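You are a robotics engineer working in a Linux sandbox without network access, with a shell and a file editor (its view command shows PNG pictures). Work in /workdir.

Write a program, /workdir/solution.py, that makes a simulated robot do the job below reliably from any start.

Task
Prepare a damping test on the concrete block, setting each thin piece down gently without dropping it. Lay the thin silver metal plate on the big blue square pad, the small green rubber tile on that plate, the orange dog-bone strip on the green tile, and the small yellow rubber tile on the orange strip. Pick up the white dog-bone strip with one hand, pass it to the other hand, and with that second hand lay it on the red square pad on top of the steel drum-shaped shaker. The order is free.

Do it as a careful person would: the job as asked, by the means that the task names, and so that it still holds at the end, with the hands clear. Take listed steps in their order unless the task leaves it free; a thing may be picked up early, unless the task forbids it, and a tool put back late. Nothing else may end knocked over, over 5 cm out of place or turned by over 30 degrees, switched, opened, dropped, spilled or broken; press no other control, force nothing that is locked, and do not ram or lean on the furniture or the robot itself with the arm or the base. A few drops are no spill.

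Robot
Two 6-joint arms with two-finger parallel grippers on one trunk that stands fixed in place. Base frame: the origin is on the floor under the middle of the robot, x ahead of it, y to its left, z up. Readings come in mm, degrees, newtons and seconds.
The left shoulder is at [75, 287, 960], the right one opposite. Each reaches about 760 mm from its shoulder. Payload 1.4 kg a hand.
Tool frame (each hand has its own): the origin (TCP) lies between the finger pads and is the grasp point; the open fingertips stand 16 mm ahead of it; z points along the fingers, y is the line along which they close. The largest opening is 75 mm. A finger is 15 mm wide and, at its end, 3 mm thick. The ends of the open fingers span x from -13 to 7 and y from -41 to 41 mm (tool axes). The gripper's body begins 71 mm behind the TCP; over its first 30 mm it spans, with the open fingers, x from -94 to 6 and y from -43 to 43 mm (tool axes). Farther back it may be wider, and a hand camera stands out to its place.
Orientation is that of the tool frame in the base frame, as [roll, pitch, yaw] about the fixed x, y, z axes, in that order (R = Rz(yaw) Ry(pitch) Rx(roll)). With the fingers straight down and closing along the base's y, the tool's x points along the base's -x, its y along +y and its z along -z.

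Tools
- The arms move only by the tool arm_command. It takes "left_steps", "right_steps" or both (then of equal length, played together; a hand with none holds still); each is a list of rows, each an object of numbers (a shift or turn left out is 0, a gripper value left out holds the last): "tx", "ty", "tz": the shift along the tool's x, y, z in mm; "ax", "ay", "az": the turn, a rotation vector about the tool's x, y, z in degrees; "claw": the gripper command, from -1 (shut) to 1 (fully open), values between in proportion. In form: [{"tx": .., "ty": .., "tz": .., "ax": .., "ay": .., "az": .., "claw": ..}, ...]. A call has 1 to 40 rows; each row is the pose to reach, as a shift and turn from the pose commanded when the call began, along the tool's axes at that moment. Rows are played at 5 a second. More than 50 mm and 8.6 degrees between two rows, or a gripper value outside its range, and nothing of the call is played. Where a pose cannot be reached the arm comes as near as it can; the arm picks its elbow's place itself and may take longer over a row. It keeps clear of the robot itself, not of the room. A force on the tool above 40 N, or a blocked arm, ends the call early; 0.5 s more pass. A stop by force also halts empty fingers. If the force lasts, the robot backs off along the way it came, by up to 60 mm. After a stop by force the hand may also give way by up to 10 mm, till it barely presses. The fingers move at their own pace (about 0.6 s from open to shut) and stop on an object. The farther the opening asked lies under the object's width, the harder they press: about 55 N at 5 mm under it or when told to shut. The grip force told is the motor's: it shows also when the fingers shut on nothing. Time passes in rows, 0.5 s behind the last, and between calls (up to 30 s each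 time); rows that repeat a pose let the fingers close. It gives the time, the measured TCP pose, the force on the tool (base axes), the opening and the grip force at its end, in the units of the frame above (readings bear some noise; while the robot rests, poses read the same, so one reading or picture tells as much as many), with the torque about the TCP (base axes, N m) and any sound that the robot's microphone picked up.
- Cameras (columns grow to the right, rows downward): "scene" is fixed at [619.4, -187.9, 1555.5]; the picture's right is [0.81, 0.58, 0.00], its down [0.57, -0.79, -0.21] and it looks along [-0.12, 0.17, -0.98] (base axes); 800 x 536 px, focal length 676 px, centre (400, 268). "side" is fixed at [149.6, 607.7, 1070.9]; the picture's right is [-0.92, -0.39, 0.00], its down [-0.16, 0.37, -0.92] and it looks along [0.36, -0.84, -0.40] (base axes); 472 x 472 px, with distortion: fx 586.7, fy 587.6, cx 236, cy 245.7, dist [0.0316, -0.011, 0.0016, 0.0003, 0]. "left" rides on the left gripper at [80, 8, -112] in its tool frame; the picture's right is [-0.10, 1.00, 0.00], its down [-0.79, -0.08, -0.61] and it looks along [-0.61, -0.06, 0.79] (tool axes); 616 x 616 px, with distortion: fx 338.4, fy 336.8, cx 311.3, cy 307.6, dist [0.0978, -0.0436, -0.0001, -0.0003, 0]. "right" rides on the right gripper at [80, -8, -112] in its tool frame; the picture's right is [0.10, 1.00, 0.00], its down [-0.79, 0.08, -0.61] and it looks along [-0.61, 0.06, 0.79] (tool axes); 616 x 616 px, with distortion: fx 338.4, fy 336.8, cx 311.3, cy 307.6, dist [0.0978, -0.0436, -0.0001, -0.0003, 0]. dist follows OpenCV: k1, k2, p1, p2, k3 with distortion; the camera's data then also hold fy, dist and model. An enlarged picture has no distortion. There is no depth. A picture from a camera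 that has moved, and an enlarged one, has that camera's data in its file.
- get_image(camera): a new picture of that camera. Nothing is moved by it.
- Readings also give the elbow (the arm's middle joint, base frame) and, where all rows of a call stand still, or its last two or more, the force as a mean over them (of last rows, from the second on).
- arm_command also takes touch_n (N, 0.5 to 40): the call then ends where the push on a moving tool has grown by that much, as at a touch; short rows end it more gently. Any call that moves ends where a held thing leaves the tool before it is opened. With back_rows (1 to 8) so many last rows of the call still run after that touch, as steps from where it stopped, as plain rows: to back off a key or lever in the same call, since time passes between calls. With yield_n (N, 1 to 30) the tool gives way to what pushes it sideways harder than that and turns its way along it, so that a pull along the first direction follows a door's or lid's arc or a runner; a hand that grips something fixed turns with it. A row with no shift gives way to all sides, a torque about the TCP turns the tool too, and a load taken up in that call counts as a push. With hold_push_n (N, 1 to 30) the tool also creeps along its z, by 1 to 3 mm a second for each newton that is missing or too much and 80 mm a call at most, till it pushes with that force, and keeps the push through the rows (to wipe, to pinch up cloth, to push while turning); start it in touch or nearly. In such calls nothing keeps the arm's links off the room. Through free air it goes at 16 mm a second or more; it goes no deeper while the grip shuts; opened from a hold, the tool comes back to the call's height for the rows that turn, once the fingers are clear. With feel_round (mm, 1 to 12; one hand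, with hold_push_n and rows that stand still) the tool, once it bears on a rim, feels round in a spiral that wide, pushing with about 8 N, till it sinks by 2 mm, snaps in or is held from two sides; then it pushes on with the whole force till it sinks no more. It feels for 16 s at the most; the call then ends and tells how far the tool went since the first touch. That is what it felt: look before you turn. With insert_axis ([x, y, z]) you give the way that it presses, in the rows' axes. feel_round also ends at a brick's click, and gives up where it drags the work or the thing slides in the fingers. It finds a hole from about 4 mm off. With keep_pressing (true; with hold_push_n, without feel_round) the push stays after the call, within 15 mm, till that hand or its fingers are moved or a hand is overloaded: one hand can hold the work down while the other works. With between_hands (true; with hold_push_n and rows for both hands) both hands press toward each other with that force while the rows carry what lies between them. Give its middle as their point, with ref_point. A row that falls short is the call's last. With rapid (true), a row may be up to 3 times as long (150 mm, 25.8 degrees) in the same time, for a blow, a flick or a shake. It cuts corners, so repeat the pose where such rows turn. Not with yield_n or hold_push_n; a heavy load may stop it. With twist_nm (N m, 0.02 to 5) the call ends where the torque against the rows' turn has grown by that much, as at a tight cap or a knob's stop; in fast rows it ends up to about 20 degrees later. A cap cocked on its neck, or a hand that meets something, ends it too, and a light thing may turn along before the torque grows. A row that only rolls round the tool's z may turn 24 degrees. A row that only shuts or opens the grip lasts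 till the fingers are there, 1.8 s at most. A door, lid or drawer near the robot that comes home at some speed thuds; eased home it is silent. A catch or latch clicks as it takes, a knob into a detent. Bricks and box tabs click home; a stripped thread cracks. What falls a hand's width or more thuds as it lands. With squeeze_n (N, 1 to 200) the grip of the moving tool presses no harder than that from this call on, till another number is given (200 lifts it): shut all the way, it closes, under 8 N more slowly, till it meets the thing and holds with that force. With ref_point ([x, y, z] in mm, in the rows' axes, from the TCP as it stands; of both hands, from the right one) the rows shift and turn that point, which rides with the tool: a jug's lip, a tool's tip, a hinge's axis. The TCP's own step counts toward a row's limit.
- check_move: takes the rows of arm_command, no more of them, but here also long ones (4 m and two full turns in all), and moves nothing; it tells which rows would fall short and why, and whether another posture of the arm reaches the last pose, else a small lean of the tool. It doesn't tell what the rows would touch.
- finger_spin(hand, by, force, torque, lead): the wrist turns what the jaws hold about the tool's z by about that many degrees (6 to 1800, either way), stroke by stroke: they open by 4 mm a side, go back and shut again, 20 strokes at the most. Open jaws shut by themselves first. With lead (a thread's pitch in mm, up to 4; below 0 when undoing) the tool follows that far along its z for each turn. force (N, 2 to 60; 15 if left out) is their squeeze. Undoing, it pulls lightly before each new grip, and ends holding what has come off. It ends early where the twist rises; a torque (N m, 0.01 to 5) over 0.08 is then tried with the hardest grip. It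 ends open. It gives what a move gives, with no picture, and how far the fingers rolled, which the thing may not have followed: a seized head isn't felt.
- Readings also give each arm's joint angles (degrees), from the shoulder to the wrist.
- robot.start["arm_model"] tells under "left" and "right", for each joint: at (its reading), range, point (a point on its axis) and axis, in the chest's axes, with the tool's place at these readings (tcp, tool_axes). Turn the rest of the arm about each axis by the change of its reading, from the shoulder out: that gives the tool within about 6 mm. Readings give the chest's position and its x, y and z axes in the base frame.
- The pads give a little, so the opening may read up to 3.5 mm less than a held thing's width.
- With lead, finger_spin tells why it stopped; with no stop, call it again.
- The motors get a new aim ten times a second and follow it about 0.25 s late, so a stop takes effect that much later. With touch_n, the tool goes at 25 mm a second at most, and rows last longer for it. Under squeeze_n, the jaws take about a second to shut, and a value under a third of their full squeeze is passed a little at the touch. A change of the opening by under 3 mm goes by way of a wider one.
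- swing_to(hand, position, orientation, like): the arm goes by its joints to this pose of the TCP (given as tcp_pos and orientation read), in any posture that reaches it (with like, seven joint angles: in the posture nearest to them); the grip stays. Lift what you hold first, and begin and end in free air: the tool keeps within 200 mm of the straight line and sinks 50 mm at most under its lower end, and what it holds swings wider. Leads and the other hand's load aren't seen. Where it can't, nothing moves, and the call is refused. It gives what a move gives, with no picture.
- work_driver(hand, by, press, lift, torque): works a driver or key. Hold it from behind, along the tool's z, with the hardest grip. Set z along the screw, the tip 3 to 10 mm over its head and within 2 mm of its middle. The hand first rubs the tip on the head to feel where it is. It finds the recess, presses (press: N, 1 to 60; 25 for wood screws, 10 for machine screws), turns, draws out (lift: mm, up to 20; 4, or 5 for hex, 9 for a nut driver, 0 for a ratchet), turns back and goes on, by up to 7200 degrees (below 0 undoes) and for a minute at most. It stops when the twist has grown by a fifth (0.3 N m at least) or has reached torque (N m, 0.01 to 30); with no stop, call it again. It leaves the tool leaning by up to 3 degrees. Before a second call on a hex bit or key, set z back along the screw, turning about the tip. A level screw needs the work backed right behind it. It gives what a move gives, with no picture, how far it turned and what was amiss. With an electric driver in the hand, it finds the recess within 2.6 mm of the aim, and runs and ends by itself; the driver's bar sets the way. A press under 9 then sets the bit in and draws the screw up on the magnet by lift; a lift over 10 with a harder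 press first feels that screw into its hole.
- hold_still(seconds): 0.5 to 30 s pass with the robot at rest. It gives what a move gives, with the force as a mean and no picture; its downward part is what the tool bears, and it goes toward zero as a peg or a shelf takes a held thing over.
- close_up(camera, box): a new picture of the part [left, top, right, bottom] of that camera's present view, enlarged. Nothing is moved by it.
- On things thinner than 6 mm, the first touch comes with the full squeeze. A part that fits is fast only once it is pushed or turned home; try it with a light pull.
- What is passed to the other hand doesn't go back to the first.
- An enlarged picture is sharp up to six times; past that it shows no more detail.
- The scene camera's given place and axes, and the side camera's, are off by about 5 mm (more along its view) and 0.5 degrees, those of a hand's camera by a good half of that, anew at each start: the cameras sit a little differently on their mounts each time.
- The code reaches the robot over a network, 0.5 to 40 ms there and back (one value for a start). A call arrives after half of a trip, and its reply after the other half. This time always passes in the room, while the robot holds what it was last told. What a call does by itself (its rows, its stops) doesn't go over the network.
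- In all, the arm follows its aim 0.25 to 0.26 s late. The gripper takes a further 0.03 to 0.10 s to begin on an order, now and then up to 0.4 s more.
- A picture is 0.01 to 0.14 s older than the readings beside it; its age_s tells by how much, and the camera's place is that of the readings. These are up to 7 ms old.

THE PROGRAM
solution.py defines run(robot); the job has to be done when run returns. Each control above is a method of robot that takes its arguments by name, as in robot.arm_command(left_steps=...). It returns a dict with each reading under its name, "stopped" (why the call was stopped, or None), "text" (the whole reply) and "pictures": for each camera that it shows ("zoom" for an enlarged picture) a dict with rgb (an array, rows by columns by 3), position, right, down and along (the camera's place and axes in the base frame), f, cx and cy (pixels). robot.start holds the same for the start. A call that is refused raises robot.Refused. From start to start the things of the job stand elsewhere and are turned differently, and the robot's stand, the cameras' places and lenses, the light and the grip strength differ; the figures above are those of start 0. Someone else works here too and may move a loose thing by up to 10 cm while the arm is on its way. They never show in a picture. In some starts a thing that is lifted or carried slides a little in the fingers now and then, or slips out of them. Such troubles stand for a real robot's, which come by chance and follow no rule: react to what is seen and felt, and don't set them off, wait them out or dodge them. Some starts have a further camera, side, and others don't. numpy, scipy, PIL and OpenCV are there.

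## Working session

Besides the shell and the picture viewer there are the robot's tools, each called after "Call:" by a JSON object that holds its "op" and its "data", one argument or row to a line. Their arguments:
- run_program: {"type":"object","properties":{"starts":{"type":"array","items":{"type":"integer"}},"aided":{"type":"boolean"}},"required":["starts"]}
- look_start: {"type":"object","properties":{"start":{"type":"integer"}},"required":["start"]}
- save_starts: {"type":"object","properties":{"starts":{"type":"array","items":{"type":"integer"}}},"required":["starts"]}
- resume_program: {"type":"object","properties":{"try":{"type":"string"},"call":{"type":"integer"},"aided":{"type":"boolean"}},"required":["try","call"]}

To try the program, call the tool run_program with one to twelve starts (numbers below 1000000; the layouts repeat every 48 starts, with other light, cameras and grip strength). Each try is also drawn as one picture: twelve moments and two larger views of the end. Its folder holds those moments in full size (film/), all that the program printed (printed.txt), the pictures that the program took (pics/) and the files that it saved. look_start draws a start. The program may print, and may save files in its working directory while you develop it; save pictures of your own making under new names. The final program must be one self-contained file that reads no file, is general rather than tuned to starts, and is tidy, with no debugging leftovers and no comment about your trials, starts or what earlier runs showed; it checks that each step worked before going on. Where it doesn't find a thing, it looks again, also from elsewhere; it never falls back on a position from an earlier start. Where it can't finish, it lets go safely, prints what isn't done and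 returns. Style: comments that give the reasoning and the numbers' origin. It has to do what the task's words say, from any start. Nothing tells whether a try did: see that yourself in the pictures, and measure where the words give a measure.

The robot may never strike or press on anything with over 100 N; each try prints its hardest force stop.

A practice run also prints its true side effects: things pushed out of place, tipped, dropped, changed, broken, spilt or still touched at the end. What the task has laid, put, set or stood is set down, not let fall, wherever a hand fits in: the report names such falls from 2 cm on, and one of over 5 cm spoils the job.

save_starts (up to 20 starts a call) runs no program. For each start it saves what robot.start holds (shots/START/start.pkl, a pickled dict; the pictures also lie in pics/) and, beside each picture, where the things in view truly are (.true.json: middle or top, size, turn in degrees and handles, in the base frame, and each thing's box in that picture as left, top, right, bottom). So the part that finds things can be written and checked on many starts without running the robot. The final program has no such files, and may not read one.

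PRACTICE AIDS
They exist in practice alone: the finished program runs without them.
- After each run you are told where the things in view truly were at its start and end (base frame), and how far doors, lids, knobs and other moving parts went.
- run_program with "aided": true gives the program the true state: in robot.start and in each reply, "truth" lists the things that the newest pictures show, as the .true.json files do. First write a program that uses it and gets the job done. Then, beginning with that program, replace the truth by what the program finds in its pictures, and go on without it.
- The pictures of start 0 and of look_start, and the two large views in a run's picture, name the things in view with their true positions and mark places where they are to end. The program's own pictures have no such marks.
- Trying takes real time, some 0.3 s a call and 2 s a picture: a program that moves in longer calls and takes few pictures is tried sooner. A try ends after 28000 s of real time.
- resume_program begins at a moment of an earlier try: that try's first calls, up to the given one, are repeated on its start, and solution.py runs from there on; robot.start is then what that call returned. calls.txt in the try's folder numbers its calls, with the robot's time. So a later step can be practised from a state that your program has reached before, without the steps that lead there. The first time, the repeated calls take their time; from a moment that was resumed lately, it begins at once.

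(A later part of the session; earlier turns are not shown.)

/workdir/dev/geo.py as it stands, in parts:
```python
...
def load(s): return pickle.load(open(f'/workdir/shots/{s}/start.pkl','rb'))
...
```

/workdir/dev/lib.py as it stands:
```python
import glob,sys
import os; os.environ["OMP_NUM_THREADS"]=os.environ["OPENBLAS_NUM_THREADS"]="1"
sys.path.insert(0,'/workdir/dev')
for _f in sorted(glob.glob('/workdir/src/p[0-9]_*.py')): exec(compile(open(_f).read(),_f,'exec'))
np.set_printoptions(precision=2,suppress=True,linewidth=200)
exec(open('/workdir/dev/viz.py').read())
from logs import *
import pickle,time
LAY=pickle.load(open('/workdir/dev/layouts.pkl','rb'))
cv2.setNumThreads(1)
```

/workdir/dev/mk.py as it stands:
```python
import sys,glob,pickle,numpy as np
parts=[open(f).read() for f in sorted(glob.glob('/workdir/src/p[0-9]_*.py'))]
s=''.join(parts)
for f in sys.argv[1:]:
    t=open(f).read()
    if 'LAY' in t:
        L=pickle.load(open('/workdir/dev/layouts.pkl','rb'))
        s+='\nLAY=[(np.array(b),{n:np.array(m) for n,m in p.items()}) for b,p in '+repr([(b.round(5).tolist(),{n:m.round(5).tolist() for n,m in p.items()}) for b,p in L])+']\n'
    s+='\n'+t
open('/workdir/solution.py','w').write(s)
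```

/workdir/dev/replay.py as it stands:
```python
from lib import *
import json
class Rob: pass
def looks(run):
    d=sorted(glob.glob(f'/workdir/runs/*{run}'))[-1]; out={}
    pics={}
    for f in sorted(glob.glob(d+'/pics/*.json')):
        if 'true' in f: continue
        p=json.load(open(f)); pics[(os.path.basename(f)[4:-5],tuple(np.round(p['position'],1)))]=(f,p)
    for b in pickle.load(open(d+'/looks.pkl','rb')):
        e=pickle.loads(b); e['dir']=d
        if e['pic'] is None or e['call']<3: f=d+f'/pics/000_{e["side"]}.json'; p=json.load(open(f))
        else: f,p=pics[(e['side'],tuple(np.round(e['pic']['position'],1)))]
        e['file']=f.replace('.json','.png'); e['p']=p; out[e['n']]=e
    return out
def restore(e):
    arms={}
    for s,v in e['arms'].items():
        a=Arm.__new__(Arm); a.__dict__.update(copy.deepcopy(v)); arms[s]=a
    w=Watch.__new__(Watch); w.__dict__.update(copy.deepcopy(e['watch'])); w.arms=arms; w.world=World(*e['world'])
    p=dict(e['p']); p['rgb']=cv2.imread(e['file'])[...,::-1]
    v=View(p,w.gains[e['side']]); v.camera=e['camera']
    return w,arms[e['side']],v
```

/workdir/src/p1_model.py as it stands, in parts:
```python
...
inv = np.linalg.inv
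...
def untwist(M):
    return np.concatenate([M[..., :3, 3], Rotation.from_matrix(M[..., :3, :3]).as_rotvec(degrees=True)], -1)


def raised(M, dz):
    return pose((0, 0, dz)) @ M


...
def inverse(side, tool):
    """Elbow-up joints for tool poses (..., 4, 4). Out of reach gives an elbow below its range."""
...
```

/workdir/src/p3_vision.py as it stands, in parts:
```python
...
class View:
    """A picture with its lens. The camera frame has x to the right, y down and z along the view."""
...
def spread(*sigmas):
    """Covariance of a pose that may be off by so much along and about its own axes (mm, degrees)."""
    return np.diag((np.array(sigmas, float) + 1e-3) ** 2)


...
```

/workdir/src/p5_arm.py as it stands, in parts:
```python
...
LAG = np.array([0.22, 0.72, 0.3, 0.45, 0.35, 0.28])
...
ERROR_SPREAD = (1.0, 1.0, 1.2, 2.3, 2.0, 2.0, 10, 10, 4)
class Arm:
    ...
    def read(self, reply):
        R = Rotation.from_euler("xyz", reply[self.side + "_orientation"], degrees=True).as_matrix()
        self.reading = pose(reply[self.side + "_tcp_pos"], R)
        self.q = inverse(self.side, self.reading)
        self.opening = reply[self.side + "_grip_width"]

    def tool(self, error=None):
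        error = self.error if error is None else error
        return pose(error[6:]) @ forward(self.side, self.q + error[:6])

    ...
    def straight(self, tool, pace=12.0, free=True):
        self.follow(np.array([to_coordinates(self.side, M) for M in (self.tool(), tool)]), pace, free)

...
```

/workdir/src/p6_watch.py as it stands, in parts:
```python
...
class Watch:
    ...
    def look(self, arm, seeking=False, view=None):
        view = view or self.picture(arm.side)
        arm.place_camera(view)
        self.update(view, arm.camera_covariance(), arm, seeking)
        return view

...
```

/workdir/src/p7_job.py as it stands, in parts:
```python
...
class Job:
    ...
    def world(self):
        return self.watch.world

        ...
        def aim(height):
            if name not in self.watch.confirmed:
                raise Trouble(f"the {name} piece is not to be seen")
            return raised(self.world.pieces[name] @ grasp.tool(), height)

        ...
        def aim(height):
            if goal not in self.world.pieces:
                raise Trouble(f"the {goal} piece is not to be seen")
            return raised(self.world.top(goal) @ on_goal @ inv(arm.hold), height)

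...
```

```bash
cd /workdir && cat > exp/e1.py <<'E'
import pickle
np.set_printoptions(precision=2,suppress=True,linewidth=250)
def run(robot):
    r=robot.hold_still(seconds=1); a=Arm.__new__(Arm); a.robot,a.side=robot,'left'; a.read(r); a.aim=np.array([-21.49,102.8,18.94,44.66,4.09,-11.32])+[-0.01,1.22,-0.49,0.15,-0.03,-0.36]
    a.lag=np.array([-LAG,LAG]); a.claw=0.0; a.error=np.zeros(9); a.doubt=spread(*ERROR_SPREAD); a.load=None
    log=[]; T=a.tool()
    def snap(tag):
        r=robot.hold_still(seconds=0.5); a.read(r); p=robot.get_image(camera='left')['pictures']['left']
        log.append((tag,a.reading,a.aim.copy(),p)); print(tag,a.q,r['left_joint angles'],a.aim-a.q,r['left_ft_force'])
    snap(0)
    for dz in (5,12,25,45,25,12,5,0):
        a.straight(raised(T,dz),6); snap(dz)
    pickle.dump(log,open('e1.pkl','wb'))
E
python3 dev/mk.py exp/e1.py; python3 -c "
import pickle; s=pickle.load(open('shots/3/start.pkl','rb')); m=s['arm_model']['left']; print(m)"
```

```text
{'at': [42.02, 13.48, 0.0, 79.7, 86.67, 89.54, 41.84], 'range': [[-148.0, 173.0], [-88.0, 118.0], [0.0, 0.0], [2.0, 175.0], [-88.0, 88.0], [2.0, 178.0], [-118.0, 118.0]], 'point': [[60.0, 300.0, -40.9], [74.8, 286.6, 0.0], [74.8, 286.6, 0.0], [120.6, 245.4, 256.7], [304.8, 79.4, 303.0], [334.3, 52.8, 229.1], [304.8, 79.0, 193.7]], 'axis': [[0.0, 0.0, -1.0], [0.6694, 0.7429, 0.0], [0.0, 0.0, 0.0], [0.6694, 0.7429, 0.0], [0.6694, 0.7429, 0.0], [0.7429, -0.6694, 0.0026], [0.0034, 0.0077, 1.0]], 'slides': [False, False, False, False, False, False, False], 'tcp': [260.4, 78.1, 62.9], 'tool_axes': [[-1.0, 0.0031, 0.0033], [0.0031, 1.0, -0.0077], [-0.0034, -0.0077, -1.0]]}
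```

Call:
{"op": "resume_program", "data": {
  "try": "008_start3",
  "call": 7
}}

```text
start 3: the program ran to its end; ended at 46 s after 27 calls; force stops 0; side effects: none; picture: runs/009_start3/film.png
truly, at the start (base frame, mm): shim middle [440.0, -192.0, 551.0], turned -118.0 degrees; impact pad middle [405.0, -56.0, 560.0], turned 179.0 degrees; rubber sample middle [434.0, 29.0, 558.0], turned 142.0 degrees; tensile coupon middle [550.0, 35.0, 553.0], turned 0.0 degrees; tensile coupon middle [603.0, 103.0, 553.0], turned 172.0 degrees; impact pad middle [620.0, -170.0, 896.0], turned -90.0 degrees; rubber sample middle [485.0, -25.0, 580.0], turned -90.0 degrees; specimen shaker table middle [623.0, -174.0, 868.0], slid to -0.0 (shut -5.0, open 5.0)
truly, at the end (base frame, mm): shim middle [440.0, -192.0, 551.0], turned -118.0 degrees; impact pad middle [405.0, -56.0, 560.0], turned 179.0 degrees; rubber sample middle [434.0, 29.0, 558.0], turned 142.0 degrees; tensile coupon middle [550.0, 35.0, 553.0], turned 0.0 degrees; tensile coupon middle [603.0, 103.0, 553.0], turned 172.0 degrees; impact pad middle [620.0, -170.0, 896.0], turned -90.0 degrees; rubber sample middle [485.0, -25.0, 580.0], turned -90.0 degrees; grey cooling blower speed dial middle [777.0, -115.0, 590.0], turned to 0.0 degrees (shut 0.0, open 100.0); grey cooling blower middle [835.0, -85.0, 595.0], turned -98.0 degrees; grey blower air hose middle [782.0, -194.0, 627.0]; specimen shaker table middle [623.0, -174.0, 868.0], slid to -0.0 (shut -5.0, open 5.0); sweep controller power switch middle [402.0, -506.0, 616.0], turned to -0.0 degrees (shut 0.0, open 44.0); sweep controller level dial middle [407.0, -580.0, 619.0], turned to 0.0 degrees (shut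 0.0, open 100.0)
truly, parts that move: specimen shaker table slides from -5 (shut) to 5 (open) mm: -0 at the start, -0 to -0 on the way, -0 at the end; sweep controller power switch turns from 0 (shut) to 44 (open) degrees: -0 at the start, -0 to -0 on the way, -0 at the end; sweep controller level dial turns from 0 (shut) to 100 (open) degrees: 0 at the start, 0 to 0 on the way, 0 at the end; grey cooling blower speed dial turns from 0 (shut) to 100 (open) degrees: 0 at the start, 0 to 0 on the way, 0 at the end
0 [-21.42 103.35  18.    45.26   3.95 -11.3 ] [21.4, 102.8, 0.0, 19.1, 44.7, 94.0, 11.3] [-0.08  0.67  0.45 -0.45  0.11 -0.38] [0.4, -1.3, 1.0]
5 [-21.41 101.45  21.34  44.13   3.99 -11.31] [21.4, 101.7, 0.0, 20.8, 44.4, 94.0, 11.3] [-0.06 -2.17  2.7  -1.81  0.08 -0.03] [2.0, -0.7, -2.1]
12 [-21.38  96.83  29.69  40.18   3.92 -11.27] [21.4, 96.7, 0.0, 30.0, 40.0, 93.9, 11.3] [-0.1  -0.36 -1.67  0.76 -0.   -0.04] [-1.6, 0.9, -0.2]
25 [-21.43  93.38  33.81  39.93   3.93 -11.23] [21.4, 93.4, 0.0, 33.8, 40.0, 94.0, 11.3] [-0.08 -0.44 -1.23  1.1   0.16 -0.15] [4.7, -2.5, -3.2]
45 [-21.39  88.81  38.49  39.72   3.96 -11.3 ] [21.4, 88.9, 0.0, 38.3, 39.8, 94.0, 11.3] [-0.05 -0.42 -1.21  1.16  0.07 -0.1 ] [5.5, -2.3, -3.3]
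25 [-21.43  93.36  32.48  41.37   3.91 -11.25] [21.4, 93.5, 0.0, 32.2, 41.5, 94.0, 11.3] [-0.06  1.02 -0.5  -0.02  0.08 -0.09] [-4.0, 2.3, 3.6]
12 [-21.42  97.53  27.15  42.44   3.95 -11.33] [21.4, 97.8, 0.0, 26.6, 42.8, 94.0, 11.3] [-0.02  0.71 -0.01 -0.28  0.2  -0.14] [-2.9, 0.8, 2.1]
5 [-21.42 102.2   18.58  45.64   3.99 -11.3 ] [21.4, 101.8, 0.0, 19.4, 45.2, 94.0, 11.3] [-0.06 -1.41  4.92 -2.51  0.09  0.03] [1.2, 0.2, 1.4]
0 [-21.42 102.53  20.14  43.52   3.93 -11.28] [21.4, 102.7, 0.0, 19.9, 43.7, 94.0, 11.3] [-0.05  0.65 -0.75  0.42 -0.03 -0.09] [0.5, 0.2, 0.3]
```

```bash
cd /workdir/dev && cat ../runs/009_start3/printed.txt | head -3 >/dev/null; cat > /tmp/t.py <<'E'
import sys; sys.path.insert(0,'/workdir/dev')
from replay import *
E=looks('008_start3'); ims=[]
for tag,reading,aim,p in pickle.load(open('/workdir/runs/009_start3/e1.pkl','rb')):
    w,a,_=restore(E[4]); v=View(p,w.gains['left']); a.doubt=a.doubt+spread(*ERROR_SPREAD); w.look(a,True,v)
    print(tag,w.confirmed,'true-read',a.tool()[:3,3]-a.reading[:3,3],untwist(inv(a.reading)@a.tool())[3:],'white',w.world.pieces['white'][:3,3],'dq',inverse('left',a.tool())-a.q)
E
python3 /tmp/t.py
```

```text
0 {'white', 'orange'} true-read [-4.02  5.89  2.01] [ 1.56 -1.22 -2.17] white [598.62 107.09 550.  ] dq [  1.01 -10.14  21.19 -12.63  -1.53  -1.1 ]
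5 {'white', 'orange'} true-read [-4.88  6.05  1.22] [ 1.66 -1.21 -2.15] white [598.54 107.15 550.  ] dq [  1.03  -9.5   20.1  -12.19  -1.62  -1.07]
12 {'white', 'orange'} true-read [-5.05  6.34  1.39] [ 1.64 -1.22 -2.22] white [598.54 107.15 550.  ] dq [ 1.05 -7.   14.96 -9.55 -1.61 -1.12]
25 {'white', 'orange'} true-read [-4.87  6.66  1.12] [ 1.68 -1.27 -2.47] white [598.45 107.25 550.  ] dq [ 1.12 -6.35 13.62 -8.92 -1.64 -1.29]
45 {'white', 'orange'} true-read [-5.03  6.83  1.23] [ 1.71 -1.18 -2.39] white [598.35 107.42 550.  ] dq [ 1.14 -5.55 11.82 -7.84 -1.7  -1.19]
25 {'white', 'orange'} true-read [-4.27  6.39  1.82] [ 1.75 -1.31 -2.57] white [598.44 107.29 550.  ] dq [ 1.14 -6.56 13.83 -8.97 -1.71 -1.37]
12 {'white', 'orange'} true-read [-4.56  5.93  2.05] [ 1.74 -1.31 -2.27] white [598.55 107.24 550.  ] dq [  1.05  -7.91  16.63 -10.42  -1.68  -1.15]
5 {'white', 'orange'} true-read [-4.11  6.16  2.15] [ 1.62 -1.32 -2.35] white [598.55 107.24 550.  ] dq [  1.06 -10.46  21.83 -13.07  -1.57  -1.23]
0 {'white', 'orange'} true-read [-4.34  6.13  2.12] [ 1.52 -1.21 -2.13] white [598.64 107.09 550.  ] dq [  1.01  -9.88  20.68 -12.35  -1.49  -1.07]
```

View /workdir/runs/009_start3/film.png

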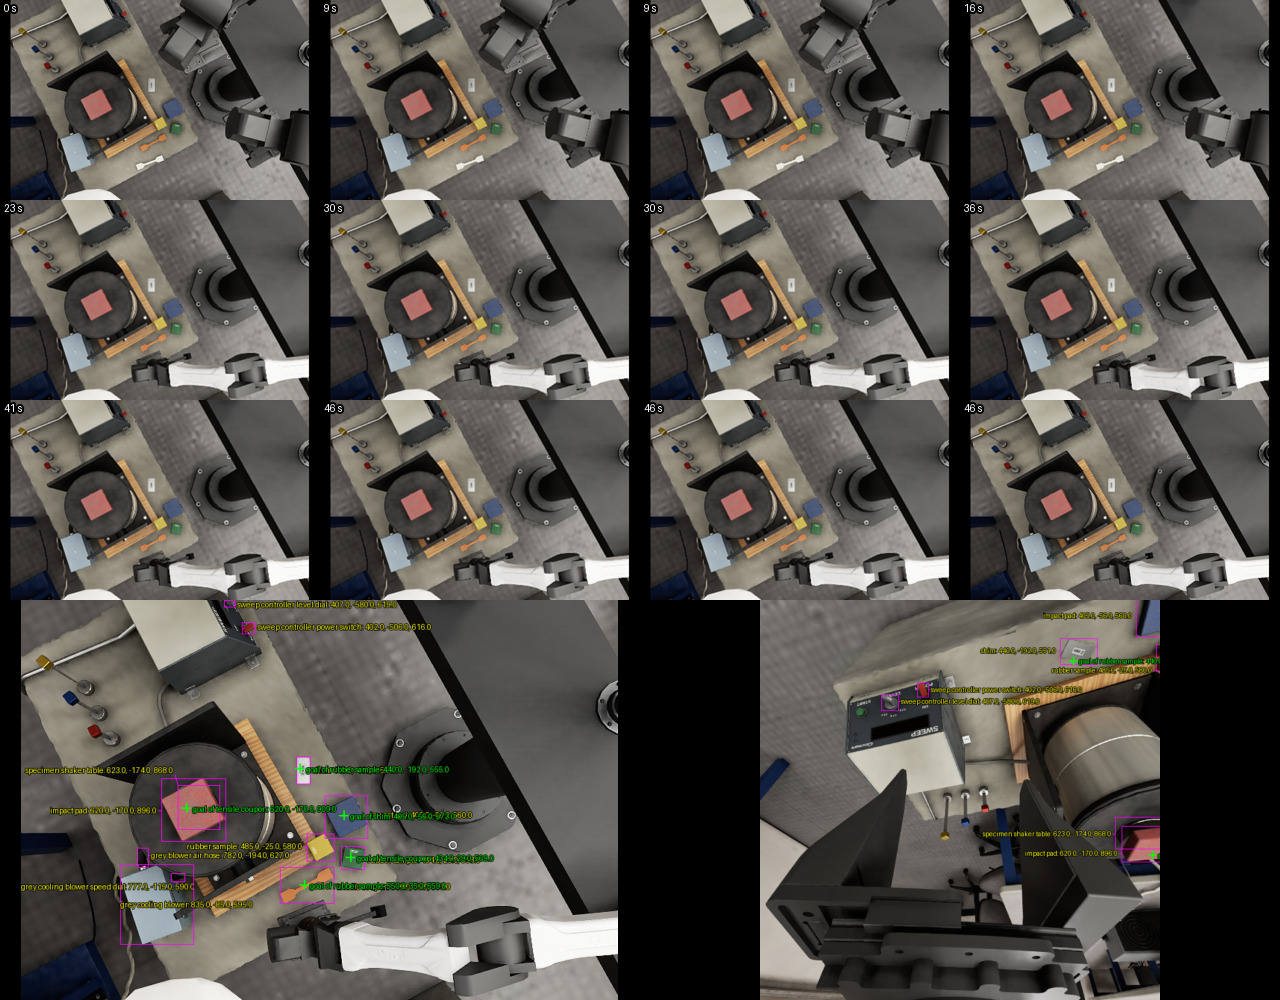

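```bash
cd /workdir && cat > exp/e1.py <<'E'
import pickle,time
def run(robot):
    log=[]
    for k in range(7):
        r=robot.get_image(camera='left'); p=r['pictures']['left']; log.append((r.get('time'),None,None,p)); print(r.get('time'),p['age_s'],p['position'],r['text'][:100])
        time.sleep(0.06)
    pickle.dump(log,open('e1.pkl','wb'))
E
python3 dev/mk.py exp/e1.py
```

```text
(no output)
```

Call:
{"op": "resume_program", "data": {
  "try": "008_start3",
  "call": 6
}}

```text
start 3: the program ran to its end; ended at 24 s after 7 calls; force stops 0; side effects: none; picture: runs/010_start3/film.png
truly, at the start (base frame, mm): shim middle [440.0, -192.0, 551.0], turned -118.0 degrees; impact pad middle [405.0, -56.0, 560.0], turned 179.0 degrees; rubber sample middle [434.0, 29.0, 558.0], turned 142.0 degrees; tensile coupon middle [550.0, 35.0, 553.0], turned 0.0 degrees; tensile coupon middle [603.0, 103.0, 553.0], turned 172.0 degrees; impact pad middle [620.0, -170.0, 896.0], turned -90.0 degrees; rubber sample middle [485.0, -25.0, 580.0], turned -90.0 degrees; specimen shaker table middle [623.0, -174.0, 868.0], slid to -0.0 (shut -5.0, open 5.0)
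truly, at the end (base frame, mm): shim middle [440.0, -192.0, 551.0], turned -118.0 degrees; impact pad middle [405.0, -56.0, 560.0], turned 179.0 degrees; rubber sample middle [434.0, 29.0, 558.0], turned 142.0 degrees; tensile coupon middle [550.0, 35.0, 553.0], turned 0.0 degrees; tensile coupon middle [603.0, 103.0, 553.0], turned 172.0 degrees; impact pad middle [620.0, -170.0, 896.0], turned -90.0 degrees; rubber sample middle [485.0, -25.0, 580.0], turned -90.0 degrees; grey cooling blower speed dial middle [777.0, -115.0, 590.0], turned to 0.0 degrees (shut 0.0, open 100.0); grey cooling blower middle [835.0, -85.0, 595.0], turned -98.0 degrees; grey blower air hose middle [782.0, -194.0, 627.0]; specimen shaker table middle [623.0, -174.0, 868.0], slid to -0.0 (shut -5.0, open 5.0); sweep controller power switch middle [402.0, -506.0, 616.0], turned to -0.0 degrees (shut 0.0, open 44.0); sweep controller level dial middle [407.0, -580.0, 619.0], turned to 0.0 degrees (shut 0.0, open 100.0)
truly, parts that move: specimen shaker table slides from -5 (shut) to 5 (open) mm: -0 at the start, -0 to -0 on the way, -0 at the end; sweep controller power switch turns from 0 (shut) to 44 (open) degrees: -0 at the start, -0 to -0 on the way, -0 at the end; sweep controller level dial turns from 0 (shut) to 100 (open) degrees: 0 at the start, 0 to 0 on the way, 0 at the end; grey cooling blower speed dial turns from 0 (shut) to 100 (open) degrees: 0 at the start, 0 to 0 on the way, 0 at the end
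None 0.021 [451.5 132.3 666.1] taken
None 0.041 [454.1 130.9 667.9] taken
None 0.051 [455.5 130.6 668.2] taken
None 0.028 [455.2 130.7 668. ] taken
None 0.038 [453.3 131.6 666.8] taken
None 0.024 [453.1 131.7 666.6] taken
None 0.024 [453.1 131.7 666.6] taken
```

```bash
cd /workdir/dev && sed -i 's/009_start3/010_start3/' /tmp/t.py && python3 /tmp/t.py
```

```text
None {'white', 'orange'} true-read [ 8.14  1.26 11.94] [ 2.   -3.42 -2.42] white [598.63 107.09 550.  ] dq [  1.01 -10.47  19.63 -12.98  -1.51  -1.23]
None {'white', 'orange'} true-read [4.55 3.02 8.87] [ 1.88 -2.73 -2.36] white [598.64 107.06 550.  ] dq [  1.05 -10.69  20.8  -13.23  -1.55  -1.17]
None {'white', 'orange'} true-read [1.98 3.8  7.07] [ 1.79 -2.3  -2.44] white [598.57 107.19 550.  ] dq [  1.04 -11.35  22.56 -13.88  -1.55  -1.28]
None {'white', 'orange'} true-read [-1.85  5.21  3.84] [ 1.63 -1.64 -2.31] white [598.59 107.15 550.  ] dq [  1.03 -11.45  23.48 -14.03  -1.52  -1.21]
None {'white', 'orange'} true-read [-2.93  5.48  2.88] [ 1.67 -1.37 -2.18] white [598.6  107.16 550.  ] dq [  1.04  -9.83  20.35 -12.27  -1.61  -1.08]
None {'white', 'orange'} true-read [-3.8   5.64  2.27] [ 1.56 -1.24 -2.14] white [598.61 107.09 550.  ] dq [  0.99  -9.88  20.6  -12.31  -1.52  -1.09]
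None {'white', 'orange'} true-read [-3.78  5.66  2.27] [ 1.59 -1.25 -2.1 ] white [598.64 107.05 550.  ] dq [  1.    -9.92  20.68 -12.37  -1.55  -1.04]
```

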